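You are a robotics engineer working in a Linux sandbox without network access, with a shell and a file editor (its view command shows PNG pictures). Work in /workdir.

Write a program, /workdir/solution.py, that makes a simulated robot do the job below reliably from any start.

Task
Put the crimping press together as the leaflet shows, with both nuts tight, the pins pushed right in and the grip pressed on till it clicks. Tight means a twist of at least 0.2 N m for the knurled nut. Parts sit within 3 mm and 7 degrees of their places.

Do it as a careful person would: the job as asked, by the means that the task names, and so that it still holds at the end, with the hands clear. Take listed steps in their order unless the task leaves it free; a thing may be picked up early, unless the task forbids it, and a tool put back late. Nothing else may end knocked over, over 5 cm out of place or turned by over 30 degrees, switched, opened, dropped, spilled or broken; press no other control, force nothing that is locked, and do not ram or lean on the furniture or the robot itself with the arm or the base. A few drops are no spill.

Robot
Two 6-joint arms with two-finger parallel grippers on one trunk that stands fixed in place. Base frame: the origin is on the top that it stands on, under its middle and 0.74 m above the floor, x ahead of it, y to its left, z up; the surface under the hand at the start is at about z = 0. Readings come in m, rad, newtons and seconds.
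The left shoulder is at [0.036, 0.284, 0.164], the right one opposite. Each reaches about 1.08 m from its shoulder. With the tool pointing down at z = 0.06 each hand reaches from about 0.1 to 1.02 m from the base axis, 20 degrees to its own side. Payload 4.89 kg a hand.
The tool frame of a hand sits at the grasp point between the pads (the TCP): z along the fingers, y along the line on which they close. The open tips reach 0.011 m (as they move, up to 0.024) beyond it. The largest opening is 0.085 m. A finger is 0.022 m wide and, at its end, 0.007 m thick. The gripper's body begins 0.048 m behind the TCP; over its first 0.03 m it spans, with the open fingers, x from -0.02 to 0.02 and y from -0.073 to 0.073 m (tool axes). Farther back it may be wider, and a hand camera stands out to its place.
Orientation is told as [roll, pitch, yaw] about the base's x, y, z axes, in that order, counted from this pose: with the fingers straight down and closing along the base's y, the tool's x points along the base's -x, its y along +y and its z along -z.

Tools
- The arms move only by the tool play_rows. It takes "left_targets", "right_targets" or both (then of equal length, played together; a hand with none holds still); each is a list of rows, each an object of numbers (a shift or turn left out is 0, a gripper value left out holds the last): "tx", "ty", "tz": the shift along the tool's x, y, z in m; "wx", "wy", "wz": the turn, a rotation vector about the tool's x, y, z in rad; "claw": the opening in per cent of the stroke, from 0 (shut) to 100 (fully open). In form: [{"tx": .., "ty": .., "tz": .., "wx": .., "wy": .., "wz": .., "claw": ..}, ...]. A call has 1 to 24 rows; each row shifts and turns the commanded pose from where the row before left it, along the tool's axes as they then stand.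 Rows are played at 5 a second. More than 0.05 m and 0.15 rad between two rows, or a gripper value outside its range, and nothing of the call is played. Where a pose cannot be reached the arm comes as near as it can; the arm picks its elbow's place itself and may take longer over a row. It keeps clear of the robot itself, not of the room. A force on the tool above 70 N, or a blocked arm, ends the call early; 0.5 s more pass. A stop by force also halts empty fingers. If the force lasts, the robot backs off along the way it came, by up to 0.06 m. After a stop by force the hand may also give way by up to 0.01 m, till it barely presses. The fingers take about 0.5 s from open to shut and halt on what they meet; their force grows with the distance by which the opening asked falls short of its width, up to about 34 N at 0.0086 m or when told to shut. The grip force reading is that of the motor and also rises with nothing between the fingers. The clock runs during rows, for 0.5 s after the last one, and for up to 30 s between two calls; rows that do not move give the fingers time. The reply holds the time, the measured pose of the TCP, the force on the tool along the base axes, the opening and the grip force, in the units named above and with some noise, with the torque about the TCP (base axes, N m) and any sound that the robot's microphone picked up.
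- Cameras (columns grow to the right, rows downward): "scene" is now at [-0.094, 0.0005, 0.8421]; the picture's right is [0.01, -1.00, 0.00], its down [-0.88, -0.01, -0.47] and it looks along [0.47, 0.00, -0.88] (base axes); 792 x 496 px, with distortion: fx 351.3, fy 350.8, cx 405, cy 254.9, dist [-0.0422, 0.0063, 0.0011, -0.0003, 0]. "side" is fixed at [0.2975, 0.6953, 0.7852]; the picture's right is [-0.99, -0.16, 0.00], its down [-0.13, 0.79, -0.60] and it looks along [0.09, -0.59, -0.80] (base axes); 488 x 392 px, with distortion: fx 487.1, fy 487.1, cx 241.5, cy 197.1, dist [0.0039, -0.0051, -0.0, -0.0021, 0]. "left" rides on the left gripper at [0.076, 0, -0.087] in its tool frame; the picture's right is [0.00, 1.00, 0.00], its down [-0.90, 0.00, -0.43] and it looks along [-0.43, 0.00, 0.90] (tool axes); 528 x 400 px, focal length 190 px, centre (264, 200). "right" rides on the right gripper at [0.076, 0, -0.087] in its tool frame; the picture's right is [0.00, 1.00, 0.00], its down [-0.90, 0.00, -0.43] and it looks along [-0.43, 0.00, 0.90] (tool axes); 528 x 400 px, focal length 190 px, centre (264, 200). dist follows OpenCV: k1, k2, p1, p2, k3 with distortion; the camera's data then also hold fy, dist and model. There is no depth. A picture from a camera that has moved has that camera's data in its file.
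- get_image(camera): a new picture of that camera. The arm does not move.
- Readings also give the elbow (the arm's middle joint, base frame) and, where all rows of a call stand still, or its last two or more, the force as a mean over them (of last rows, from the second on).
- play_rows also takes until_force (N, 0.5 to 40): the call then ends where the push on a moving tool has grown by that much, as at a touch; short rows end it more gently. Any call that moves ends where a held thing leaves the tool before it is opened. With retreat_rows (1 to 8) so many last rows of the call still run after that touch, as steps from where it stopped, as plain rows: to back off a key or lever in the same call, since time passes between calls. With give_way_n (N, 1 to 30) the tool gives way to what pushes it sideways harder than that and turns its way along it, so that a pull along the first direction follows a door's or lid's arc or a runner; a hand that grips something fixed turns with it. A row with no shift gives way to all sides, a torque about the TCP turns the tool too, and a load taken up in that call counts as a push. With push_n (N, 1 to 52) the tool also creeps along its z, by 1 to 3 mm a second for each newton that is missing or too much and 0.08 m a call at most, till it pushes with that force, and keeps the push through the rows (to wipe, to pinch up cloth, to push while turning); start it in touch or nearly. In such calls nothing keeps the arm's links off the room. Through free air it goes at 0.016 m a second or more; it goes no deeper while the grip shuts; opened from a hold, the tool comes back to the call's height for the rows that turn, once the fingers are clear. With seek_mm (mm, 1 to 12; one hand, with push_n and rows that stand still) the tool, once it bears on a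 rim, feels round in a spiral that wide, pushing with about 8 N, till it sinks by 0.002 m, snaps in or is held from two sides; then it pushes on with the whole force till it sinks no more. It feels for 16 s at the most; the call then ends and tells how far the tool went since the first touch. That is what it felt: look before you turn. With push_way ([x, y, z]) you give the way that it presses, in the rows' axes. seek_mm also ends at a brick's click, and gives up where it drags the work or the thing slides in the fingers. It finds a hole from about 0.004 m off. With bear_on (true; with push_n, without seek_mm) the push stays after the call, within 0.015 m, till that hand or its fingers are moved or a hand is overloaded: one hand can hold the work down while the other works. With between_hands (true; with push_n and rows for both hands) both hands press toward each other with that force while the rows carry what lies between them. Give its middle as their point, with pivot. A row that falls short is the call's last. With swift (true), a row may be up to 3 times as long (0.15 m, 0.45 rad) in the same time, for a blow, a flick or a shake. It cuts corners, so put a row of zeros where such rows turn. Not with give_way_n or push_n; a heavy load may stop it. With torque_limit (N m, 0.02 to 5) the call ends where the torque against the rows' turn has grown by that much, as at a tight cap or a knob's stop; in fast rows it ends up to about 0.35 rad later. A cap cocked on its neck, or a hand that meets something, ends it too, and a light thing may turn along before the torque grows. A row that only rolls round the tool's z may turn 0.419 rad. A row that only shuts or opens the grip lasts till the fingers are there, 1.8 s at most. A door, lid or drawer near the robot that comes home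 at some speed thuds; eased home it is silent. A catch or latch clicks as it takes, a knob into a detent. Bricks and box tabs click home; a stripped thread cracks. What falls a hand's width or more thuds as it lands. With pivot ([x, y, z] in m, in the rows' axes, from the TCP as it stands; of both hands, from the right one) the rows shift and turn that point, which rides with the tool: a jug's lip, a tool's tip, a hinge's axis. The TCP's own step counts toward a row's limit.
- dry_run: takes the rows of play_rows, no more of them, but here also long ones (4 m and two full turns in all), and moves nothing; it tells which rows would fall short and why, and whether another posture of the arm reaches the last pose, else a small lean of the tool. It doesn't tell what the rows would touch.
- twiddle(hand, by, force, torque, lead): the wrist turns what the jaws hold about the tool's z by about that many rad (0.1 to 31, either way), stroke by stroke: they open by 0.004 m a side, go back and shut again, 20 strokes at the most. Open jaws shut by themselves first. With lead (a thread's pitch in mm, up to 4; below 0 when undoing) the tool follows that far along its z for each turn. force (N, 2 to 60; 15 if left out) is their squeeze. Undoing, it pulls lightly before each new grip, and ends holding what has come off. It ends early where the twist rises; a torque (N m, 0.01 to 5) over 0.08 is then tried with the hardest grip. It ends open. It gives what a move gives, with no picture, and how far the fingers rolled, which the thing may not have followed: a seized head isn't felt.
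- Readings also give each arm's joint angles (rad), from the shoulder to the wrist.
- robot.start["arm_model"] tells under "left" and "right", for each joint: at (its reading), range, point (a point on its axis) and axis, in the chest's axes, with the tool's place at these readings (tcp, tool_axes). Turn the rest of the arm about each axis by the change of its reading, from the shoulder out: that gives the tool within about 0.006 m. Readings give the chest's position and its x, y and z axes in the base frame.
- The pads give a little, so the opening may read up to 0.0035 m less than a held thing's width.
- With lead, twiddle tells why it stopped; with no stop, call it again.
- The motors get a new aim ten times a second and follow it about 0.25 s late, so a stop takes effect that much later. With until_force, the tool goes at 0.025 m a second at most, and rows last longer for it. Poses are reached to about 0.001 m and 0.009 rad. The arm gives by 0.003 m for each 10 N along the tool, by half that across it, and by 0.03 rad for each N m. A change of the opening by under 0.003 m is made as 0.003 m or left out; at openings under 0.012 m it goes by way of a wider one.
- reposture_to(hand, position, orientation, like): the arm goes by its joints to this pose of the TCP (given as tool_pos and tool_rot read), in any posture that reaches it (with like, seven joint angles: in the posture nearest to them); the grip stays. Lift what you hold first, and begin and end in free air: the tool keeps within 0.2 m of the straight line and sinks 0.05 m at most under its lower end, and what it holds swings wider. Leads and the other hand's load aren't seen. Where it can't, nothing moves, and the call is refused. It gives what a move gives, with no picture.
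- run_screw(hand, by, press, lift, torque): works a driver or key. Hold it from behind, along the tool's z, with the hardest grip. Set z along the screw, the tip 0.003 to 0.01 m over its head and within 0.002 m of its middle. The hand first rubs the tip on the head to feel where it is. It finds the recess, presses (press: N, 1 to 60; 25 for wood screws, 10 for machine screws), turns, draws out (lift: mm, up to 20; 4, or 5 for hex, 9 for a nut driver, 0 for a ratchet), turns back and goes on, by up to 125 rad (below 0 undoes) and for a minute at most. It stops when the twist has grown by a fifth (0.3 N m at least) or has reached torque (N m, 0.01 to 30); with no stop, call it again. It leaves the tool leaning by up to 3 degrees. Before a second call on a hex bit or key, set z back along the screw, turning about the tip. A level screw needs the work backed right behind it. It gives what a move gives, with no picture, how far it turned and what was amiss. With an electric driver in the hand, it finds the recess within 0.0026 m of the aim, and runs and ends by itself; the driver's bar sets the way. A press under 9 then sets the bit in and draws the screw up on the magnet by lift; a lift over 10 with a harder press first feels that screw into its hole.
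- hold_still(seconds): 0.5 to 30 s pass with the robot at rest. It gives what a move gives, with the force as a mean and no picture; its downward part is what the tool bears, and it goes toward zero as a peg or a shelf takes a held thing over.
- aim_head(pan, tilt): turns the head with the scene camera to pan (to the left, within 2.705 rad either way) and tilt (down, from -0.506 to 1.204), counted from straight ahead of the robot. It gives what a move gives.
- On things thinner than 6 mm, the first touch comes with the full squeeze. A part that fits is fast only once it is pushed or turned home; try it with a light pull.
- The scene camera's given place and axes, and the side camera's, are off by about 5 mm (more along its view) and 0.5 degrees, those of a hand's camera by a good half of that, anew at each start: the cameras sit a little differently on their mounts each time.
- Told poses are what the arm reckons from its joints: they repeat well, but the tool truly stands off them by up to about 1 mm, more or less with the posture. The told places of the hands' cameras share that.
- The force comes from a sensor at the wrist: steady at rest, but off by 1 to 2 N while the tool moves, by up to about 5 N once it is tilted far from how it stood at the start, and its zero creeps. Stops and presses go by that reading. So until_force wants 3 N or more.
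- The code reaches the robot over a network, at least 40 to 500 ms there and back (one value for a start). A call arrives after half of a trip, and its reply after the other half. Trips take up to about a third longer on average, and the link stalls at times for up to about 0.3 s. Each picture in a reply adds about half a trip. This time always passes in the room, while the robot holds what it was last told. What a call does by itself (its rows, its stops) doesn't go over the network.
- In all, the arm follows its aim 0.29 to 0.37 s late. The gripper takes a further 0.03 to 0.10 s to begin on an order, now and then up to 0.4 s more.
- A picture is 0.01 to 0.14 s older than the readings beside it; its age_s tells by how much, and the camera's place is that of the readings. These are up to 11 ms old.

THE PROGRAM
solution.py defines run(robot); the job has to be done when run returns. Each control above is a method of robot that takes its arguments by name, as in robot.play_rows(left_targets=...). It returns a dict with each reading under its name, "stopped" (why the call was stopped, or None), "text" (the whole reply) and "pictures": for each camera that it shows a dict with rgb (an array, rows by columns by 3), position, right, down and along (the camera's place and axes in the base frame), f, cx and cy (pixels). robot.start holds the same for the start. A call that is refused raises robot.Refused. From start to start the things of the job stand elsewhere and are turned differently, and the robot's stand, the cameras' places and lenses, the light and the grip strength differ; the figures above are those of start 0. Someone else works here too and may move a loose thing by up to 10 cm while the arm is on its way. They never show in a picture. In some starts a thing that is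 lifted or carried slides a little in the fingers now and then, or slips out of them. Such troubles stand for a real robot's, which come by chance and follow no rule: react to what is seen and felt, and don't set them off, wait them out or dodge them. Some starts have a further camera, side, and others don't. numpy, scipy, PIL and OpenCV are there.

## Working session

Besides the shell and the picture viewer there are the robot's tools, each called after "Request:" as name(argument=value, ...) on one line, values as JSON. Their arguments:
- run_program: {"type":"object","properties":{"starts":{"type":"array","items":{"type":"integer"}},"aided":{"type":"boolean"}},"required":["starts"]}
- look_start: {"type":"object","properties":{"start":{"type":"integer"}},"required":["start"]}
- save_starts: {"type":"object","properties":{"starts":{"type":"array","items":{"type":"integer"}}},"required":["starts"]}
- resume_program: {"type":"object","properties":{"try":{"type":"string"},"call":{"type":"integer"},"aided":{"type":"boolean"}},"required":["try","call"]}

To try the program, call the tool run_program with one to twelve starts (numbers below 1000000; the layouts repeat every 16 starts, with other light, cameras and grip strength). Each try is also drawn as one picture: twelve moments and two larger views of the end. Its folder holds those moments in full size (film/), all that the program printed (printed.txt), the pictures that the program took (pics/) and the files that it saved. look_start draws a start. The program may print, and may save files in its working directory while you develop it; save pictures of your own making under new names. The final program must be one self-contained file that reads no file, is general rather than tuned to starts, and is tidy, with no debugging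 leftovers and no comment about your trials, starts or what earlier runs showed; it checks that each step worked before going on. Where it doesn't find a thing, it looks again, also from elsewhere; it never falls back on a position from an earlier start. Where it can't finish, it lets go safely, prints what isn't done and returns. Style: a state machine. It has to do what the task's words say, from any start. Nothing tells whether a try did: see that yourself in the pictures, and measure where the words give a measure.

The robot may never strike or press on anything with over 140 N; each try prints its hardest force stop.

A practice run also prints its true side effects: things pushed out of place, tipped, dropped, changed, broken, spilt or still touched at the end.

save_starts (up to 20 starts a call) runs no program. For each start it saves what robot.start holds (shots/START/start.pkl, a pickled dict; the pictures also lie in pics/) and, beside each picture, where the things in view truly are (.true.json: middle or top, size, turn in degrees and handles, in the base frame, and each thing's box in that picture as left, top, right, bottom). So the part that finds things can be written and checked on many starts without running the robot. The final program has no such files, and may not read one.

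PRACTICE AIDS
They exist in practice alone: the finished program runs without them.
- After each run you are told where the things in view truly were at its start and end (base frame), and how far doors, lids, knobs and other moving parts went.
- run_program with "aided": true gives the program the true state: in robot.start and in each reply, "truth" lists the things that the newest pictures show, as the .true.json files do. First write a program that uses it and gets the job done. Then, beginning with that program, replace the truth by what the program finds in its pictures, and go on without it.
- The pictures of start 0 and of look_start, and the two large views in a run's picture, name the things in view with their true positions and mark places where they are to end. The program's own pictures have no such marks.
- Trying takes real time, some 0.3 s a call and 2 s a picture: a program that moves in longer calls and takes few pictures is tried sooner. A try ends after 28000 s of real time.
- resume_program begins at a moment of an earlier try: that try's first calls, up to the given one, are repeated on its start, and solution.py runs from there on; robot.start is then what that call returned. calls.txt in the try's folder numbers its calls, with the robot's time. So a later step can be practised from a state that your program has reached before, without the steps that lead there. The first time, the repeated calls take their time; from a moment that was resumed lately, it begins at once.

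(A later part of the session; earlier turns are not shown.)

Request:
run_program(starts=[6,13,7,0,21,28], aided=true)

```text
start 6: the program ran to its end; ended at 708 s after 367 calls; force stops 0; side effects: none; picture: runs/019_start6/film.png
truly, at the start (base frame, m): anvil die middle [0.223, -0.016, 0.02], turned 141.0 degrees; die pin middle [0.463, 0.115, 0.057], turned -90.0 degrees; spring seat middle [0.203, 0.09, 0.012], turned 57.0 degrees; return spring middle [0.325, 0.095, 0.029], turned -90.0 degrees; guide bush middle [0.488, 0.008, 0.019], turned -50.0 degrees; spring seat middle [0.425, 0.199, 0.015], turned 74.0 degrees; return spring middle [0.284, 0.074, 0.029], turned 95.0 degrees; guide bush middle [0.385, 0.12, 0.019], turned -19.0 degrees; ram plate middle [0.28, 0.284, 0.017], turned 145.0 degrees; crimping punch middle [0.481, 0.259, 0.034], turned -61.0 degrees; thrust cap middle [0.177, -0.399, 0.016], turned -55.0 degrees; press head middle [0.427, -0.099, 0.029], turned -90.0 degrees; cam lever middle [0.435, -0.297, 0.047], turned -90.0 degrees; pivot pin middle [0.35, -0.24, 0.025], turned -90.0 degrees; knurled nut middle [0.194, -0.249, 0.013], turned -89.0 degrees; knurled nut middle [0.231, -0.298, 0.017], turned -10.0 degrees
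truly, at the end (base frame, m): anvil die middle [0.223, -0.016, 0.02], turned 141.0 degrees; die pin middle [0.463, 0.115, 0.057], turned -90.0 degrees; spring seat middle [0.202, 0.09, 0.011], turned 54.0 degrees; return spring middle [0.325, 0.095, 0.029], turned -90.0 degrees; guide bush middle [0.488, 0.008, 0.019], turned -50.0 degrees; spring seat middle [0.425, 0.199, 0.015], turned 74.0 degrees; return spring middle [0.284, 0.074, 0.029], turned 95.0 degrees; guide bush middle [0.385, 0.12, 0.019], turned -19.0 degrees; ram plate middle [0.28, 0.284, 0.017], turned 145.0 degrees; crimping punch middle [0.481, 0.259, 0.034], turned -61.0 degrees; thrust cap middle [0.177, -0.399, 0.016], turned -55.0 degrees; press head middle [0.319, -0.065, 0.145], turned -90.0 degrees; cam lever middle [0.435, -0.296, 0.047], turned -90.0 degrees; pivot pin middle [0.344, -0.24, 0.026], turned -90.0 degrees; knurled nut middle [0.32, -0.141, 0.146], turned -32.0 degrees; knurled nut middle [0.32, 0.011, 0.146], turned -67.0 degrees
torque asked for']
  [263 451s] N twiddle 0.4 -67.0 ['clock: 451.1', 'fingers rolled: 3.002', 'strokes: 3']
  [267 457s] frame 0.4 [-0.32 -0.37 -0.21] [-0.1  -0.56  1.09]
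  [267 457s] check [107.29   0.61  -0.31] [105.57   0.59   0.41]
the knurled nut is in
  [267 457s] == knurled nut REST right cost 11.1 hold 0.6 lean 21->55 short 0 [ 195. -250.   13.]
  [269 464s] refit 1 95 0.51 [ 0.28  0.06 -0.06] 2.3 True
  [272 469s] grip 25.5 25.8 <[-0.25 -0.13 -0.38] [-1  2  1]> [-0.1 -0.2  0.3] 24.4
  [276 481s] advance -25 left -0.15 <[-0.33  0.02 -0.47] [ 2  3 -4]> [-0.5 -1.3  0.8] [ 0.14 -0.1  -0.06]
  [284 497s] gone pivot pin [ 349.88 -241.1    24.38] 0.42 [ 345.89 -240.4    26.41]
  [284 497s] search [ 293.6  -332.99   13.71] lacks []
  [284 497s] == knurled nut  right cost 2.9 hold 0.6 lean 10->10 short 0.0 [ 295. -332.   17.]
  [288 507s] refit 2 245 0.71 [ 0.22 -0.1  -0.33] 0.0 True
  [291 513s] grip 25.5 25.8 <[0.22 0.42 0.18] [0 4 4]> [0.4 0.1 0.8] 23.7
  [294 519s] TRUE held [0.53 0.43 0.04] tilt 0 0.3
  [294 519s] frame 0.39 [-0.05  0.4  -0.02] [ 0.51 -0.02 -1.1 ]
  [294 519s] in hand 156 166 0.65 0.67 drift 0.9 <[-0.6   0.07 -0.6 ] [ 9 71 -3]>
  [296 522s] advance 20.0 left 19.52 <[-0.24  0.27 -0.04] [ 1 -4 -4]> [ 0.5 -0.1 -0.8] [0.02 0.06 0.02]
  [297 524s] advance 13.0 left 12.52 <[-0.14 -0.03 -0.03] [-3  5  5]> [ 0.9 -0.1 -0.5] [0.03 0.1  0.03]
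  [298 526s] advance 2.1 left 7.72 <[-0.24 -0.53 -0.04] [-1  5  3]> [0.8 0.1 0.1] [-0.07  0.13  0.06]
  [301 530s] frame 0.39 [-0.28  0.19 -0.08] [ 0.3  -0.02 -1.14]
  [301 530s] check [101.89   0.58   1.12] [99.37  0.55  8.43]
  [305 536s] frame 0.39 [-0.28  0.19 -0.08] [ 0.3  -0.02 -1.14]
  [305 536s] frame 0.37 [0.01 0.44 0.01] [-0.24 -0.03  0.49]
  [305 536s] frame 0.34 [-0.19  0.01 -0.04] [-0.49 -2.66  1.89]
  [305 536s] check [121.16   0.23   2.41] [377.26   0.68   7.89]
  [329 608s] N stroke 6 -0.654 -0.25 24.5 -28.0
  [335 615s] N open -28.0 zero -0.007
  [340 626s] N fast -29.0 
  [345 637s] N slow -30.0 
  [350 647s] N slow -30.0 
  [356 664s] N slower -31.0 
  [359 678s] N twiddle 0.25 -32.0 ['clock: 678.5', 'fingers rolled: 0.314', 'strokes: 2', 'stopped: the twist at the wrist rose to the torque asked for']
  [362 699s] N twiddle 0.4 -32.0 ['clock: 698.6', 'fingers rolled: 3.002', 'strokes: 3']
  [366 704s] frame 0.37 [-0.36  0.34  0.13] [-0.06 -0.33  0.63]
  [366 704s] check [120.48   0.68  -0.4 ] [120.65   0.69  -1.01]
the knurled nut is in
the press is assembled
clock 707.5 real 1451 cpu 42

start 13: the program ran to its end; ended at 647 s after 336 calls; force stops 0; side effects: none; picture: runs/019_start13/film.png
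truly, at the start (base frame, m): anvil die middle [0.219, 0.025, 0.02], turned -143.0 degrees; die pin middle [0.463, 0.115, 0.057], turned -90.0 degrees; spring seat middle [0.241, 0.195, 0.015], turned -62.0 degrees; return spring middle [0.217, 0.271, 0.029], turned -136.0 degrees; guide bush middle [0.396, 0.018, 0.019], turned -163.0 degrees; spring seat middle [0.204, 0.128, 0.012], turned 74.0 degrees; return spring middle [0.459, 0.27, 0.029], turned 39.0 degrees; guide bush middle [0.484, 0.057, 0.019], turned 160.0 degrees; ram plate middle [0.374, 0.283, 0.017], turned -66.0 degrees; crimping punch middle [0.301, 0.149, 0.034], turned 15.0 degrees; thrust cap middle [0.211, -0.425, 0.025], turned 72.0 degrees; press head middle [0.483, -0.069, 0.029], turned -84.0 degrees; cam lever middle [0.435, -0.297, 0.047], turned -90.0 degrees; pivot pin middle [0.35, -0.24, 0.025], turned -90.0 degrees; knurled nut middle [0.197, -0.205, 0.008], turned 145.0 degrees; knurled nut middle [0.2, -0.283, 0.01], turned -22.0 degrees
truly, at the end (base frame, m): anvil die middle [0.219, 0.025, 0.02], turned -143.0 degrees; die pin middle [0.463, 0.115, 0.057], turned -90.0 degrees; spring seat middle [0.241, 0.195, 0.015], turned -62.0 degrees; return spring middle [0.217, 0.271, 0.029], turned -136.0 degrees; guide bush middle [0.396, 0.018, 0.019], turned -163.0 degrees; spring seat middle [0.203, 0.128, 0.011], turned 75.0 degrees; return spring middle [0.459, 0.27, 0.029], turned 39.0 degrees; guide bush middle [0.484, 0.057, 0.019], turned 160.0 degrees; ram plate middle [0.374, 0.283, 0.017], turned -66.0 degrees; crimping punch middle [0.301, 0.149, 0.034], turned 15.0 degrees; thrust cap middle [0.211, -0.425, 0.025], turned 72.0 degrees; press head middle [0.319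, -0.064, 0.145], turned -90.0 degrees; cam lever middle [0.435, -0.296, 0.047], turned -90.0 degrees; pivot pin middle [0.345, -0.24, 0.026], turned -91.0 degrees; knurled nut middle [0.32, 0.011, 0.146], turned 122.0 degrees; knurled nut middle [0.319, -0.141, 0.146], turned -88.0 degrees
43, 147.0), (0.04, 142.0), (0.083, 138.0), (0.11, 133.0), (0.103, 130.0), (0.14, 129.0), (0.15, 129.0), (0.123, 128.0), (0.103, 128.0), (0.067, 128.0), (0.067, 128.0), (0.13, 128.0), (0.117, 127.0), (0.093, 127.0), (0.093, 127.0), (0.073, 127.0), (-0.01, 127.0), (0.073, 127.0), (0.157, 126.0)]
  [220 309s] N open 126.0
  [225 318s] N fast 125.0 
  [230 329s] N slow 125.0 
  [235 339s] N slow 124.0 
  [241 355s] N slower 123.0 
  [244 376s] N twiddle 0.25 122.0 ['clock: 376.3', 'fingers rolled: 3.002', 'strokes: 3']
  [247 398s] N twiddle 0.4 122.0 ['clock: 397.9', 'fingers rolled: 3.002', 'strokes: 3']
  [251 402s] frame 0.33 [-0.31 -0.51 -0.16] [ 0.1  -0.   -0.25]
  [251 402s] check [104.07   0.61  -0.61] [105.56   0.62  -1.29]
the knurled nut is in
  [251 402s] == knurled nut  right cost 9.7 hold 2.0 lean 18->30 short 0.0 [ 201. -283.   10.]
  [255 414s] refit 2 216 0.69 [-0.4   0.32  0.26] 0.2 True
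  [258 419s] grip 25.8 25.8 <[ 0.28  0.3  -0.36] [ 3 -2 -1]> [ 0.3 -0.6  0.1] 24.1
  [261 425s] TRUE held [-0.11 -0.56  0.68] tilt 5 0.1
  [261 425s] frame 0.38 [0.18 0.71 0.02] [ 0.17 -0.   -1.54]
  [261 425s] in hand 112 134 0.59 0.67 drift 1.8 <[-1.12  0.13 -5.43] [  3 128   3]>
  [264 434s] frame 0.35 [-0.02  0.45 -0.02] [-0.11 -0.01  0.05]
  [264 434s] witness 171 193 0.55 0.59 <[-1.54 -0.09 -0.58] [ -2 129  -2]>
the knurled nut has slid in the fingers
  [268 445s] advance 20.0 left 20.2 <[ 0.08 -0.69  0.03] [ 4 -3  4]> [ 1.4 -0.5 -0.4] [ 0.07  0.16 -0.01]
  [269 446s] advance 13.0 left 14.5 <[ 0.08 -0.19  0.03] [ 2 -1 -5]> [-1.1 -1.6  4.3] [-0.08  0.06  0.  ]
  [270 447s] advance 11.5 left 11.8 <[-0.1  -0.2  -0.04] [ 5 -1 -5]> [ 0.2 -3.4  0.8] [-0.11  0.11  0.03]
  [271 449s] advance 2.1 left 7.3 <[-0.09 -0.8  -0.04] [ 3 -1 -5]> [ 0.4 -0.3  0.2] [-0.15  0.07  0.05]
  [274 452s] frame 0.38 [0.01 0.27 0.  ] [ 0.06 -0.02 -0.92]
  [274 452s] check [105.32   0.73   0.81] [113.39   0.75   9.36]
  [298 520s] N stroke 6 -0.586 -0.26 23.8 -83.0
  [304 526s] N open -83.0 zero 0.0
  [309 536s] N fast -84.0 
  [314 546s] N slow -85.0 
  [319 556s] N slow -86.0 
  [325 572s] N slower -87.0 
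  [328 611s] N twiddle 0.25 -88.0 ['clock: 610.7', 'fingers rolled: 3.002', 'strokes: 5']
  [331 639s] N twiddle 0.4 -88.0 ['clock: 639.2', 'fingers rolled: 2.985', 'strokes: 3']
  [335 644s] frame 0.33 [-0.19  0.42 -0.1 ] [ 1.2  -0.04 -2.56]
  [335 644s] check [105.3    0.61  -0.57] [106.01   0.63  -1.29]
the knurled nut is in
the press is assembled
clock 646.5 real 1427 cpu 39

start 7: the program ran to its end; ended at 650 s after 329 calls; force stops 0; side effects: none; picture: runs/019_start7/film.png
truly, at the start (base frame, m): anvil die middle [0.231, 0.101, 0.02], turned 35.0 degrees; die pin middle [0.463, 0.115, 0.057], turned -90.0 degrees; spring seat middle [0.321, 0.061, 0.015], turned 85.0 degrees; return spring middle [0.221, 0.045, 0.029], turned 102.0 degrees; guide bush middle [0.403, -0.155, 0.019], turned 123.0 degrees; spring seat middle [0.229, 0.254, 0.015], turned -114.0 degrees; return spring middle [0.427, 0.204, 0.029], turned 43.0 degrees; guide bush middle [0.397, 0.139, 0.019], turned 11.0 degrees; ram plate middle [0.376, 0.291, 0.017], turned -29.0 degrees; crimping punch middle [0.51, 0.197, 0.025], turned -92.0 degrees; thrust cap middle [0.194, -0.41, 0.019], turned -179.0 degrees; press head middle [0.45, -0.065, 0.029], turned -90.0 degrees; cam lever middle [0.435, -0.297, 0.047], turned -90.0 degrees; pivot pin middle [0.35, -0.24, 0.025], turned -90.0 degrees; knurled nut middle [0.214, -0.178, 0.017], turned 126.0 degrees; knurled nut middle [0.293, -0.259, 0.017], turned 81.0 degrees
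truly, at the end (base frame, m): anvil die middle [0.231, 0.101, 0.02], turned 35.0 degrees; die pin middle [0.463, 0.115, 0.057], turned -90.0 degrees; spring seat middle [0.321, 0.061, 0.015], turned 85.0 degrees; return spring middle [0.221, 0.045, 0.029], turned 102.0 degrees; guide bush middle [0.403, -0.155, 0.019], turned 123.0 degrees; spring seat middle [0.229, 0.254, 0.015], turned -114.0 degrees; return spring middle [0.427, 0.204, 0.029], turned 43.0 degrees; guide bush middle [0.397, 0.139, 0.019], turned 11.0 degrees; ram plate middle [0.376, 0.291, 0.017], turned -29.0 degrees; crimping punch middle [0.51, 0.197, 0.025], turned -92.0 degrees; thrust cap middle [0.193, -0.41, 0.019], turned -178.0 degrees; press head middle [0.319, -0.064, 0.145], turned -90.0 degrees; cam lever middle [0.435, -0.296, 0.047], turned -90.0 degrees; pivot pin middle [0.344, -0.24, 0.026], turned -91.0 degrees; knurled nut middle [0.32, 0.011, 0.146], turned 73.0 degrees; knurled nut middle [0.319, -0.141, 0.146], turned 41.0 degrees
3 -0.17 25.3 87.0
  [92 205s] N open 87.0 zero -0.018
  [218 334s] N ramp [(0.027, 140.0), (0.013, 135.0), (0.013, 130.0), (-0.017, 126.0), (-0.013, 121.0), (-0.007, 117.0), (-0.033, 112.0), (0.02, 108.0), (0.02, 103.0), (0.037, 98.0), (0.047, 94.0), (0.053, 89.0), (0.07, 85.0), (0.077, 82.0), (0.093, 79.0), (0.087, 78.0), (0.13, 78.0), (0.05, 78.0), (-0.02, 78.0), (-0.023, 78.0), (0.047, 78.0), (0.107, 77.0), (0.087, 77.0), (0.087, 77.0)]
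  [220 336s] N open 77.0
  [225 347s] N fast 76.0 
  [230 358s] N slow 76.0 
  [235 369s] N slow 75.0 
  [241 385s] N slower 74.0 
  [244 402s] N twiddle 0.25 74.0 ['clock: 401.8', 'fingers rolled: 0.803', 'strokes: 2', 'stopped: the twist at the wrist rose to the torque asked for']
  [247 422s] N twiddle 0.4 73.0 ['clock: 422.0', 'fingers rolled: 3.002', 'strokes: 3']
  [251 427s] frame 0.28 [-0.27 -0.06 -0.13] [ 0.4  -0.02 -0.82]
  [251 427s] check [97.94  0.56 -0.61] [97.94  0.56 -0.61]
the knurled nut is in
  [251 427s] == knurled nut  right cost 2.3 hold 0.0 lean 0->0 short 0.0 [ 293. -259.   16.]
  [253 432s] refit 1 129 0.72 [ 0.47  0.52 -0.28] 0.0 True
  [256 437s] grip 26.0 25.8 <[-1.   -0.23 -0.05] [6 0 2]> [0.7 0.6 0.8] 26.0
  [259 443s] TRUE held [ 1.   -0.16 -1.48] tilt 1 0.2
  [259 443s] frame 0.33 [-0.14  0.54 -0.08] [-0.78 -0.06  1.07]
  [259 443s] in hand 153 165 0.62 0.68 drift 0.5 <[ 0.38 -0.14 -1.04] [-13  55   3]>
  [261 447s] advance 20.0 left 19.35 <[-0.09 -0.53 -0.  ] [4 3 3]> [-0.3  0.1  0.5] [-0.02 -0.03  0.  ]
  [262 448s] advance 13.0 left 13.45 <[ 0.21 -0.12 -0.  ] [-3 -8  3]> [0.2 0.1 0. ] [-0.02  0.02  0.03]
  [263 450s] advance 11.5 left 12.15 <[ 0.11 -0.32 -0.  ] [-3 -8  3]> [ 0.2  0.1 -0.3] [-0.03  0.03  0.02]
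  [264 452s] advance 2.1 left 7.25 <[-0.08 -0.41 -0.  ] [-1 -8  3]> [0.2 0.1 0.3] [-0.09  0.03 -0.03]
  [267 455s] frame 0.31 [-0.47  0.43 -0.22] [-0.11 -0.03  0.16]
  [267 455s] check [35.05  0.2  -0.39] [114.89   0.59   7.48]
  [291 525s] N stroke 6 -0.456 -0.17 25.6 46.0
  [297 531s] N open 46.0 zero -0.015
  [302 542s] N fast 45.0 
  [307 553s] N slow 44.0 
  [312 564s] N slow 44.0 
  [318 580s] N slower 42.0 
  [321 621s] N twiddle 0.25 41.0 ['clock: 620.9', 'fingers rolled: 3.002', 'strokes: 6']
  [324 642s] N twiddle 0.4 41.0 ['clock: 641.5', 'fingers rolled: 3.002', 'strokes: 3']
  [328 646s] frame 0.34 [-0.58  0.57 -0.28] [ 1.83  0.05 -3.77]
  [328 646s] check [95.94  0.55 -0.32] [95.94  0.55 -0.32]
the knurled nut is in
the press is assembled
clock 649.5 real 1383 cpu 31

start 0: the program ran to its end; ended at 672 s after 371 calls; force stops 0; side effects: none; picture: runs/019_start0/film.png
truly, at the start (base frame, m): anvil die middle [0.225, 0.086, 0.02], turned 84.0 degrees; die pin middle [0.463, 0.215, 0.057], turned -90.0 degrees; spring seat middle [0.222, 0.377, 0.015], turned -91.0 degrees; return spring middle [0.279, -0.133, 0.029], turned -119.0 degrees; guide bush middle [0.392, -0.013, 0.019], turned 88.0 degrees; spring seat middle [0.243, 0.325, 0.015], turned -141.0 degrees; return spring middle [0.329, 0.178, 0.029], turned -148.0 degrees; guide bush middle [0.438, 0.164, 0.019], turned -158.0 degrees; ram plate middle [0.392, 0.407, 0.017], turned -6.0 degrees; crimping punch middle [0.537, 0.283, 0.007], turned -117.0 degrees; thrust cap middle [0.224, -0.278, 0.025], turned -80.0 degrees; press head middle [0.472, 0.008, 0.029], turned -93.0 degrees; cam lever middle [0.435, -0.197, 0.047], turned -90.0 degrees; pivot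 pin middle [0.35, -0.14, 0.025], turned -90.0 degrees; knurled nut middle [0.2, -0.133, 0.01], turned -70.0 degrees; knurled nut middle [0.317, -0.19, 0.017], turned -26.0 degrees
truly, at the end (base frame, m): anvil die middle [0.225, 0.086, 0.02], turned 84.0 degrees; die pin middle [0.463, 0.215, 0.057], turned -90.0 degrees; spring seat middle [0.222, 0.377, 0.015], turned -91.0 degrees; return spring middle [0.279, -0.133, 0.029], turned -119.0 degrees; guide bush middle [0.392, -0.013, 0.019], turned 88.0 degrees; spring seat middle [0.243, 0.325, 0.015], turned -141.0 degrees; return spring middle [0.329, 0.178, 0.029], turned -148.0 degrees; guide bush middle [0.438, 0.164, 0.019], turned -158.0 degrees; ram plate middle [0.392, 0.407, 0.017], turned -6.0 degrees; crimping punch middle [0.537, 0.283, 0.007], turned -117.0 degrees; thrust cap middle [0.224, -0.278, 0.025], turned -80.0 degrees; press head middle [0.32, 0.035, 0.145], turned -91.0 degrees; cam lever middle [0.435, -0.196, 0.047], turned -90.0 degrees; pivot pin middle [0.345, -0.14, 0.026], turned -91.0 degrees; knurled nut middle [0.32, 0.111, 0.146], turned -114.0 degrees; knurled nut middle [0.32, -0.041, 0.146], turned -81.0 degrees
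17, -63.0), (0.023, -68.0), (0.01, -72.0), (0.02, -77.0), (0.023, -82.0), (0.03, -86.0), (0.027, -91.0), (0.05, -95.0), (0.067, -100.0), (0.103, -104.0), (0.157, -107.0), (0.21, -108.0), (0.107, -109.0), (0.1, -109.0), (0.017, -109.0), (-0.037, -109.0), (-0.013, -109.0), (0.163, -109.0), (0.163, -110.0), (0.13, -110.0), (0.063, -110.0), (-0.01, -110.0)]
  [261 388s] N open -110.0
  [266 398s] N fast -111.0 
  [271 408s] N slow -112.0 
  [276 418s] N slow -113.0 
  [282 434s] N slower -114.0 
  [285 448s] N twiddle 0.25 -114.0 ['clock: 447.8', 'fingers rolled: 0.14', 'strokes: 2', 'stopped: the twist at the wrist rose to the torque asked for']
  [288 469s] N twiddle 0.4 -114.0 ['clock: 468.9', 'fingers rolled: 3.002', 'strokes: 3']
  [292 474s] frame 0.35 [-0.69  0.14  0.01] [ 0.16  0.94 -2.02]
  [292 474s] check [78.56  0.47  0.05] [84.24  0.45  1.71]
the knurled nut is in
  [292 474s] == knurled nut  right cost 1.7 hold 0.0 lean 0->0 short 0.0 [ 317. -190.   17.]
  [295 481s] refit 1 115 0.64 [ 0.7   0.46 -0.25] 0.0 True
  [298 486s] grip 25.9 25.8 <[-0.21 -0.08  0.95] [ 2 -4  6]> [-0.3 -0.8 -0.9] 33.8
  [301 491s] TRUE held [ 0.59 -0.02  0.71] tilt 2 0.4
  [301 491s] frame 0.32 [0.05 0.21 0.04] [-0.18  0.    0.24]
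  [301 491s] in hand 145 177 0.59 0.74 drift 0.9 <[ 0.71 -0.13 -2.29] [-11  63   1]>
  [303 494s] advance 20.0 left 20.38 <[ 0.15 -0.15 -0.  ] [-5  4  0]> [-0.5 -0.6 -1.4] [ 0.08 -0.1   0.02]
  [304 496s] advance 13.0 left 13.18 <[-0.05 -0.25  0.  ] [3 4 0]> [-0.5 -0.7 -1.3] [ 0.09 -0.1   0.04]
  [305 497s] advance 11.5 left 10.98 <[-0.25 -0.35  0.  ] [3 4 0]> [ 0.2 -0.4 -1.8] [0.06 0.   0.03]
  [306 498s] advance 2.1 left 8.58 <[ 0.15  0.15 -0.  ] [2 4 0]> [-1.  -0.5 -0.9] [ 0.12 -0.08  0.03]
  [309 502s] frame 0.3 [-0.11  0.28 -0.05] [-0.32 -0.04  0.63]
  [309 502s] check [43.51  0.25 -0.51] [127.84   0.67   6.54]
  [333 568s] N stroke 6 -0.572 -0.2 33.9 -70.0
  [339 573s] N open -69.0 zero 0.015
  [344 583s] N fast -77.0 
  [349 593s] N slow -78.0 
  [354 603s] N slow -79.0 
  [360 620s] N slower -80.0 
  [363 635s] N twiddle 0.25 -80.0 ['clock: 635.0', 'fingers rolled: 0.297', 'strokes: 2', 'stopped: the twist at the wrist rose to the torque asked for']
  [366 664s] N twiddle 0.4 -81.0 ['clock: 664.4', 'fingers rolled: 3.002', 'strokes: 4']
  [370 669s] frame 0.32 [-0.14  0.32 -0.07] [ 1.29 -0.01 -2.67]
  [370 669s] check [106.59   0.62  -0.47] [106.59   0.62  -0.47]
the knurled nut is in
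the press is assembled
clock 671.6 real 1390 cpu 48

start 21: the program ran to its end; ended at 581 s after 331 calls; force stops 0; side effects: none; picture: runs/019_start21/film.png
truly, at the start (base frame, m): anvil die middle [0.275, 0.205, 0.02], turned -179.0 degrees; die pin middle [0.463, 0.215, 0.057], turned -90.0 degrees; spring seat middle [0.211, 0.008, 0.015], turned 168.0 degrees; return spring middle [0.235, 0.055, 0.029], turned 1.0 degrees; guide bush middle [0.491, 0.168, 0.019], turned 37.0 degrees; spring seat middle [0.423, 0.3, 0.015], turned 160.0 degrees; return spring middle [0.228, 0.135, 0.029], turned 123.0 degrees; guide bush middle [0.389, 0.18, 0.019], turned 42.0 degrees; ram plate middle [0.3, 0.403, 0.017], turned -49.0 degrees; crimping punch middle [0.199, 0.251, 0.025], turned 69.0 degrees; thrust cap middle [0.27, -0.272, 0.025], turned 25.0 degrees; press head middle [0.45, 0.035, 0.029], turned -90.0 degrees; cam lever middle [0.435, -0.197, 0.047], turned -90.0 degrees; pivot pin middle [0.35, -0.14, 0.025], turned -90.0 degrees; knurled nut middle [0.309, -0.097, 0.017], turned 107.0 degrees; knurled nut middle [0.245, -0.17, 0.017], turned 145.0 degrees
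truly, at the end (base frame, m): anvil die middle [0.275, 0.205, 0.02], turned -179.0 degrees; die pin middle [0.463, 0.215, 0.057], turned -90.0 degrees; spring seat middle [0.211, 0.008, 0.015], turned 168.0 degrees; return spring middle [0.235, 0.055, 0.029], turned 1.0 degrees; guide bush middle [0.491, 0.168, 0.019], turned 37.0 degrees; spring seat middle [0.423, 0.3, 0.015], turned 160.0 degrees; return spring middle [0.228, 0.135, 0.029], turned 123.0 degrees; guide bush middle [0.389, 0.18, 0.019], turned 42.0 degrees; ram plate middle [0.3, 0.403, 0.017], turned -49.0 degrees; crimping punch middle [0.199, 0.251, 0.025], turned 69.0 degrees; thrust cap middle [0.27, -0.272, 0.025], turned 25.0 degrees; press head middle [0.32, 0.034, 0.145], turned -91.0 degrees; cam lever middle [0.435, -0.197, 0.047], turned -90.0 degrees; pivot pin middle [0.345, -0.14, 0.026], turned -90.0 degrees; knurled nut middle [0.321, 0.11, 0.146], turned 129.0 degrees; knurled nut middle [0.32, -0.042, 0.146], turned 92.0 degrees
 125s] check [97.51  0.58  0.82] [96.12  0.56  6.43]
  [89 191s] N stroke 6 -0.337 -0.23 24.9 135.0
  [95 196s] N open 135.0 zero 0.028
  [221 304s] N ramp [(0.043, 176.0), (0.053, 172.0), (0.033, 167.0), (0.04, 163.0), (0.05, 158.0), (0.053, 154.0), (0.063, 149.0), (0.08, 145.0), (0.12, 140.0), (0.13, 137.0), (0.147, 135.0), (0.147, 134.0), (0.117, 134.0), (0.067, 134.0), (0.063, 134.0), (0.0, 134.0), (0.127, 134.0), (0.177, 133.0), (0.133, 133.0), (0.11, 133.0), (0.077, 133.0), (0.01, 133.0), (0.033, 133.0), (0.163, 133.0)]
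  [223 306s] N open 133.0
  [228 316s] N fast 132.0 
  [233 326s] N slow 131.0 
  [238 336s] N slow 131.0 
  [244 351s] N slower 130.0 
  [247 371s] N twiddle 0.25 129.0 ['clock: 371.1', 'fingers rolled: 3.002', 'strokes: 3']
  [250 391s] N twiddle 0.4 129.0 ['clock: 391.0', 'fingers rolled: 3.002', 'strokes: 3']
  [254 395s] frame 0.32 [ 1.08 -0.34  0.52] [ 1.73 -0.06 -3.49]
  [254 395s] check [92.32  0.58 -0.92] [97.16  0.62 -2.42]
the knurled nut is in
  [254 395s] == knurled nut  right cost 1.6 hold 0.0 lean 0->0 short 0.0 [ 244. -170.   16.]
  [256 399s] refit 1 109 0.62 [ 1.03  0.63 -0.25] 0.0 True
  [259 404s] grip 26.0 25.8 <[-0.41 -0.68  0.01] [ 3  0 -2]> [-0.1  0.   0.3] 25.5
  [262 410s] TRUE held [ 0.07 -0.3  -0.52] tilt 1 0.2
  [262 410s] frame 0.32 [ 0.48 -0.46  0.34] [ 0.95 -0.04 -1.41]
  [262 410s] in hand 148 165 0.63 0.71 drift 0.7 <[ 0.02 -0.08 -1.08] [-11  60   1]>
  [264 412s] advance 20.0 left 20.58 <[-0.13  0.33  0.  ] [ 2 -3 -2]> [ 0.1 -0.2 -0.4] [0.02 0.01 0.04]
  [265 414s] advance 13.0 left 12.48 <[ 0.17 -0.19 -0.  ] [-7  1  7]> [0.1 0.4 0. ] [-0.01  0.01  0.06]
  [266 416s] advance 2.1 left 7.18 <[-0.02  0.3   0.  ] [-9 -1  7]> [0.  0.6 0.3] [ 0.03 -0.05  0.02]
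  [269 419s] frame 0.34 [ 0.65 -0.04  0.3 ] [ 0.79 -0.01 -1.73]
  [269 419s] check [118.24   0.65   1.58] [123.23   0.66   6.48]
  [293 485s] N stroke 6 -0.295 -0.2 25.0 96.0
  [299 490s] N open 96.0 zero 0.04
  [304 500s] N fast 95.0 
  [309 511s] N slow 94.0 
  [314 521s] N slow 94.0 
  [320 538s] N slower 93.0 
  [323 553s] N twiddle 0.25 92.0 ['clock: 553.3', 'fingers rolled: 0.332', 'strokes: 2', 'stopped: the twist at the wrist rose to the torque asked for']
  [326 574s] N twiddle 0.4 92.0 ['clock: 573.6', 'fingers rolled: 3.002', 'strokes: 3']
  [330 578s] frame 0.34 [ 0.25 -1.02  0.13] [ 1.93 -0.05 -3.97]
  [330 578s] check [101.69   0.6   -0.59] [102.09   0.61  -1.29]
the knurled nut is in
the press is assembled
clock 581.0 real 1220 cpu 31

start 28: the program ran to its end; ended at 581 s after 329 calls; force stops 0; side effects: none; picture: runs/019_start28/film.png
truly, at the start (base frame, m): anvil die middle [0.309, 0.144, 0.02], turned -29.0 degrees; die pin middle [0.463, 0.115, 0.057], turned -90.0 degrees; spring seat middle [0.198, 0.074, 0.006], turned 124.0 degrees; return spring middle [0.253, 0.227, 0.029], turned -178.0 degrees; guide bush middle [0.494, -0.117, 0.019], turned -163.0 degrees; spring seat middle [0.221, 0.276, 0.015], turned -90.0 degrees; return spring middle [0.228, -0.117, 0.029], turned 95.0 degrees; guide bush middle [0.411, 0.1, 0.019], turned -40.0 degrees; ram plate middle [0.395, 0.291, 0.017], turned 17.0 degrees; crimping punch middle [0.409, 0.195, 0.034], turned 156.0 degrees; thrust cap middle [0.223, -0.341, 0.025], turned -107.0 degrees; press head middle [0.42, -0.092, 0.029], turned 108.0 degrees; cam lever middle [0.435, -0.297, 0.047], turned -90.0 degrees; pivot pin middle [0.35, -0.24, 0.025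], turned -90.0 degrees; knurled nut middle [0.283, -0.215, 0.017], turned 38.0 degrees; knurled nut middle [0.236, -0.289, 0.017], turned -25.0 degrees
truly, at the end (base frame, m): anvil die middle [0.309, 0.144, 0.02], turned -29.0 degrees; die pin middle [0.463, 0.115, 0.057], turned -90.0 degrees; spring seat middle [0.198, 0.074, 0.006], turned 124.0 degrees; return spring middle [0.253, 0.227, 0.029], turned -178.0 degrees; guide bush middle [0.494, -0.117, 0.019], turned -163.0 degrees; spring seat middle [0.221, 0.276, 0.015], turned -90.0 degrees; return spring middle [0.228, -0.117, 0.029], turned 95.0 degrees; guide bush middle [0.411, 0.1, 0.019], turned -40.0 degrees; ram plate middle [0.395, 0.291, 0.017], turned 17.0 degrees; crimping punch middle [0.409, 0.195, 0.034], turned 156.0 degrees; thrust cap middle [0.223, -0.341, 0.025], turned -107.0 degrees; press head middle [0.319, -0.064, 0.145], turned -90.0 degrees; cam lever middle [0.435, -0.296, 0.047], turned -90.0 degrees; pivot pin middle [0.345, -0.24, 0.026], turned -90.0 degrees; knurled nut middle [0.32, 0.011, 0.146], turned -1.0 degrees; knurled nut middle [0.32, -0.141, 0.146], turned -78.0 degrees
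ck [33.26  0.2  -0.36] [120.95   0.66   7.49]
  [87 187s] N stroke 6 -0.396 -0.15 24.5 4.0
  [93 192s] N open 4.0 zero 0.007
  [219 298s] N ramp [(0.017, 48.0), (0.02, 44.0), (0.023, 39.0), (0.017, 35.0), (0.023, 30.0), (0.053, 25.0), (0.043, 21.0), (0.06, 16.0), (0.073, 12.0), (0.083, 9.0), (0.117, 6.0), (0.12, 5.0), (0.12, 5.0), (0.11, 5.0), (0.047, 4.0), (0.013, 4.0), (0.063, 4.0), (0.15, 4.0), (0.127, 4.0), (0.11, 3.0), (0.053, 3.0), (-0.03, 3.0), (-0.033, 3.0), (0.083, 3.0)]
  [221 299s] N open 3.0
  [226 309s] N fast 3.0 
  [231 319s] N slow 2.0 
  [236 329s] N slow 1.0 
  [242 344s] N slower 0.0 
  [245 373s] N twiddle 0.25 0.0 ['clock: 372.6', 'fingers rolled: 2.618', 'strokes: 4', 'stopped: the twist at the wrist rose to the torque asked for']
  [248 392s] N twiddle 0.4 -1.0 ['clock: 391.6', 'fingers rolled: 3.002', 'strokes: 3']
  [252 396s] frame 0.34 [-0.12 -0.25 -0.07] [ 0.64  0.   -1.26]
  [252 396s] check [103.52   0.63  -0.44] [103.52   0.63  -0.44]
the knurled nut is in
  [252 396s] == knurled nut  right cost 3.8 hold 0.6 lean 10->10 short 0.0 [ 236. -289.   17.]
  [254 401s] refit 1 100 0.63 [ 0.38  0.43 -0.21] 0.0 True
  [257 406s] grip 26.0 25.8 <[-0.78  0.12 -0.7 ] [-3  3 -2]> [ 0.7  0.5 -0.3] 24.4
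  [260 411s] TRUE held [0.85 0.32 0.19] tilt 0 0.1
  [260 411s] frame 0.37 [-0.29  0.7  -0.14] [ 0.21 -0.04 -0.54]
  [260 411s] in hand 133 147 0.6 0.66 drift 0.5 <[ 1.03 -0.27 -2.92] [-9 32  0]>
  [262 414s] advance 20.0 left 19.95 <[0.   0.38 0.  ] [-5  1 -7]> [ 1.1  0.2 -1.2] [-0.02  0.17  0.  ]
  [263 416s] advance 13.0 left 12.85 <[-0.48 -0.12 -0.09] [4 3 3]> [ 0.6  0.  -1.2] [0.   0.12 0.01]
  [264 418s] advance 2.1 left 7.75 <[ 0.01 -0.42  0.  ] [2 1 3]> [ 0.9 -0.1 -0.5] [-0.01  0.16  0.01]
  [267 421s] frame 0.37 [-0.21  0.82 -0.07] [ 0.04 -0.03 -0.21]
  [267 421s] check [99.34  0.59  0.94] [91.58  0.54  7.56]
  [291 486s] N stroke 6 -0.417 -0.22 23.9 -74.0
  [297 491s] N open -74.0 zero 0.003
  [302 502s] N fast -75.0 
  [307 513s] N slow -75.0 
  [312 522s] N slow -76.0 
  [318 538s] N slower -77.0 
  [321 554s] N twiddle 0.25 -78.0 ['clock: 553.6', 'fingers rolled: 0.611', 'strokes: 2', 'stopped: the twist at the wrist rose to the torque asked for']
  [324 574s] N twiddle 0.4 -78.0 ['clock: 573.6', 'fingers rolled: 3.002', 'strokes: 3']
  [328 578s] frame 0.36 [-0.49  0.56 -0.26] [ 1.12 -0.03 -2.25]
  [328 578s] check [95.49  0.58 -0.51] [95.49  0.58 -0.51]
the knurled nut is in
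the press is assembled
clock 580.5 real 1294 cpu 33
```

```bash
cd /workdir && for s in 0 6 7 13 21 28; do echo "== $s"; grep -E "\] N " runs/019_start$s/printed.txt | cut -c1-520 | head -11; done
python3 - <<'EOF'
import re,ast,numpy as np
import matplotlib
EOF
```

```text
== 0
  [127 272s] N stroke 6 -0.515 -0.25 33.5 -105.0
  [133 277s] N open -105.0 zero 0.007
  [259 386s] N ramp [(0.017, -54.0), (0.02, -59.0), (0.017, -63.0), (0.023, -68.0), (0.01, -72.0), (0.02, -77.0), (0.023, -82.0), (0.03, -86.0), (0.027, -91.0), (0.05, -95.0), (0.067, -100.0), (0.103, -104.0), (0.157, -107.0), (0.21, -108.0), (0.107, -109.0), (0.1, -109.0), (0.017, -109.0), (-0.037, -109.0), (-0.013, -109.0), (0.163, -109.0), (0.163, -110.0), (0.13, -110.0), (0.063, -110.0), (-0.01, -110.0)]
  [261 388s] N open -110.0
  [266 398s] N fast -111.0 
  [271 408s] N slow -112.0 
  [276 418s] N slow -113.0 
  [282 434s] N slower -114.0 
  [285 448s] N twiddle 0.25 -114.0 ['clock: 447.8', 'fingers rolled: 0.14', 'strokes: 2', 'stopped: the twist at the wrist rose to the torque asked for']
  [288 469s] N twiddle 0.4 -114.0 ['clock: 468.9', 'fingers rolled: 3.002', 'strokes: 3']
  [333 568s] N stroke 6 -0.572 -0.2 33.9 -70.0
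== 6
  [102 232s] N stroke 6 -0.517 -0.24 23.7 -63.0
  [108 238s] N open -62.0 zero -0.003
  [234 365s] N ramp [(0.003, -11.0), (-0.003, -16.0), (0.003, -21.0), (0.0, -25.0), (0.0, -30.0), (0.0, -34.0), (0.01, -39.0), (0.027, -43.0), (0.027, -48.0), (0.047, -52.0), (0.073, -56.0), (0.09, -59.0), (0.087, -61.0), (0.09, -62.0), (0.077, -62.0), (0.06, -62.0), (0.017, -62.0), (-0.007, -62.0), (0.077, -62.0), (0.113, -63.0), (0.137, -63.0), (0.037, -63.0), (0.033, -63.0), (-0.05, -63.0)]
  [236 367s] N open -63.0
  [241 377s] N fast -64.0 
  [246 388s] N slow -65.0 
  [251 399s] N slow -66.0 
  [257 415s] N slower -67.0 
  [260 430s] N twiddle 0.25 -67.0 ['clock: 430.0', 'fingers rolled: 0.017', 'strokes: 2', 'stopped: the twist at the wrist rose to the torque asked for']
  [263 451s] N twiddle 0.4 -67.0 ['clock: 451.1', 'fingers rolled: 3.002', 'strokes: 3']
  [329 608s] N stroke 6 -0.654 -0.25 24.5 -28.0
== 7
  [86 199s] N stroke 6 -0.553 -0.17 25.3 87.0
  [92 205s] N open 87.0 zero -0.018
  [218 334s] N ramp [(0.027, 140.0), (0.013, 135.0), (0.013, 130.0), (-0.017, 126.0), (-0.013, 121.0), (-0.007, 117.0), (-0.033, 112.0), (0.02, 108.0), (0.02, 103.0), (0.037, 98.0), (0.047, 94.0), (0.053, 89.0), (0.07, 85.0), (0.077, 82.0), (0.093, 79.0), (0.087, 78.0), (0.13, 78.0), (0.05, 78.0), (-0.02, 78.0), (-0.023, 78.0), (0.047, 78.0), (0.107, 77.0), (0.087, 77.0), (0.087, 77.0)]
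  [220 336s] N open 77.0
  [225 347s] N fast 76.0 
  [230 358s] N slow 76.0 
  [235 369s] N slow 75.0 
  [241 385s] N slower 74.0 
  [244 402s] N twiddle 0.25 74.0 ['clock: 401.8', 'fingers rolled: 0.803', 'strokes: 2', 'stopped: the twist at the wrist rose to the torque asked for']
  [247 422s] N twiddle 0.4 73.0 ['clock: 422.0', 'fingers rolled: 3.002', 'strokes: 3']
  [291 525s] N stroke 6 -0.456 -0.17 25.6 46.0
== 13
  [86 191s] N stroke 6 -0.316 -0.28 24.3 129.0
  [92 196s] N open 130.0 zero 0.005
  [218 307s] N ramp [(0.02, 170.0), (0.003, 165.0), (0.033, 160.0), (0.013, 156.0), (0.027, 151.0), (0.043, 147.0), (0.04, 142.0), (0.083, 138.0), (0.11, 133.0), (0.103, 130.0), (0.14, 129.0), (0.15, 129.0), (0.123, 128.0), (0.103, 128.0), (0.067, 128.0), (0.067, 128.0), (0.13, 128.0), (0.117, 127.0), (0.093, 127.0), (0.093, 127.0), (0.073, 127.0), (-0.01, 127.0), (0.073, 127.0), (0.157, 126.0)]
  [220 309s] N open 126.0
  [225 318s] N fast 125.0 
  [230 329s] N slow 125.0 
  [235 339s] N slow 124.0 
  [241 355s] N slower 123.0 
  [244 376s] N twiddle 0.25 122.0 ['clock: 376.3', 'fingers rolled: 3.002', 'strokes: 3']
  [247 398s] N twiddle 0.4 122.0 ['clock: 397.9', 'fingers rolled: 3.002', 'strokes: 3']
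  [298 520s] N stroke 6 -0.586 -0.26 23.8 -83.0
== 21
  [89 191s] N stroke 6 -0.337 -0.23 24.9 135.0
  [95 196s] N open 135.0 zero 0.028
  [221 304s] N ramp [(0.043, 176.0), (0.053, 172.0), (0.033, 167.0), (0.04, 163.0), (0.05, 158.0), (0.053, 154.0), (0.063, 149.0), (0.08, 145.0), (0.12, 140.0), (0.13, 137.0), (0.147, 135.0), (0.147, 134.0), (0.117, 134.0), (0.067, 134.0), (0.063, 134.0), (0.0, 134.0), (0.127, 134.0), (0.177, 133.0), (0.133, 133.0), (0.11, 133.0), (0.077, 133.0), (0.01, 133.0), (0.033, 133.0), (0.163, 133.0)]
  [223 306s] N open 133.0
  [228 316s] N fast 132.0 
  [233 326s] N slow 131.0 
  [238 336s] N slow 131.0 
  [244 351s] N slower 130.0 
  [247 371s] N twiddle 0.25 129.0 ['clock: 371.1', 'fingers rolled: 3.002', 'strokes: 3']
  [250 391s] N twiddle 0.4 129.0 ['clock: 391.0', 'fingers rolled: 3.002', 'strokes: 3']
  [293 485s] N stroke 6 -0.295 -0.2 25.0 96.0
== 28
  [87 187s] N stroke 6 -0.396 -0.15 24.5 4.0
  [93 192s] N open 4.0 zero 0.007
  [219 298s] N ramp [(0.017, 48.0), (0.02, 44.0), (0.023, 39.0), (0.017, 35.0), (0.023, 30.0), (0.053, 25.0), (0.043, 21.0), (0.06, 16.0), (0.073, 12.0), (0.083, 9.0), (0.117, 6.0), (0.12, 5.0), (0.12, 5.0), (0.11, 5.0), (0.047, 4.0), (0.013, 4.0), (0.063, 4.0), (0.15, 4.0), (0.127, 4.0), (0.11, 3.0), (0.053, 3.0), (-0.03, 3.0), (-0.033, 3.0), (0.083, 3.0)]
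  [221 299s] N open 3.0
  [226 309s] N fast 3.0 
  [231 319s] N slow 2.0 
  [236 329s] N slow 1.0 
  [242 344s] N slower 0.0 
  [245 373s] N twiddle 0.25 0.0 ['clock: 372.6', 'fingers rolled: 2.618', 'strokes: 4', 'stopped: the twist at the wrist rose to the torque asked for']
  [248 392s] N twiddle 0.4 -1.0 ['clock: 391.6', 'fingers rolled: 3.002', 'strokes: 3']
  [291 486s] N stroke 6 -0.417 -0.22 23.9 -74.0Traceback (most recent call last):
  File "<stdin>", line 2, in <module>
ModuleNotFoundError: No module named 'matplotlib'
```

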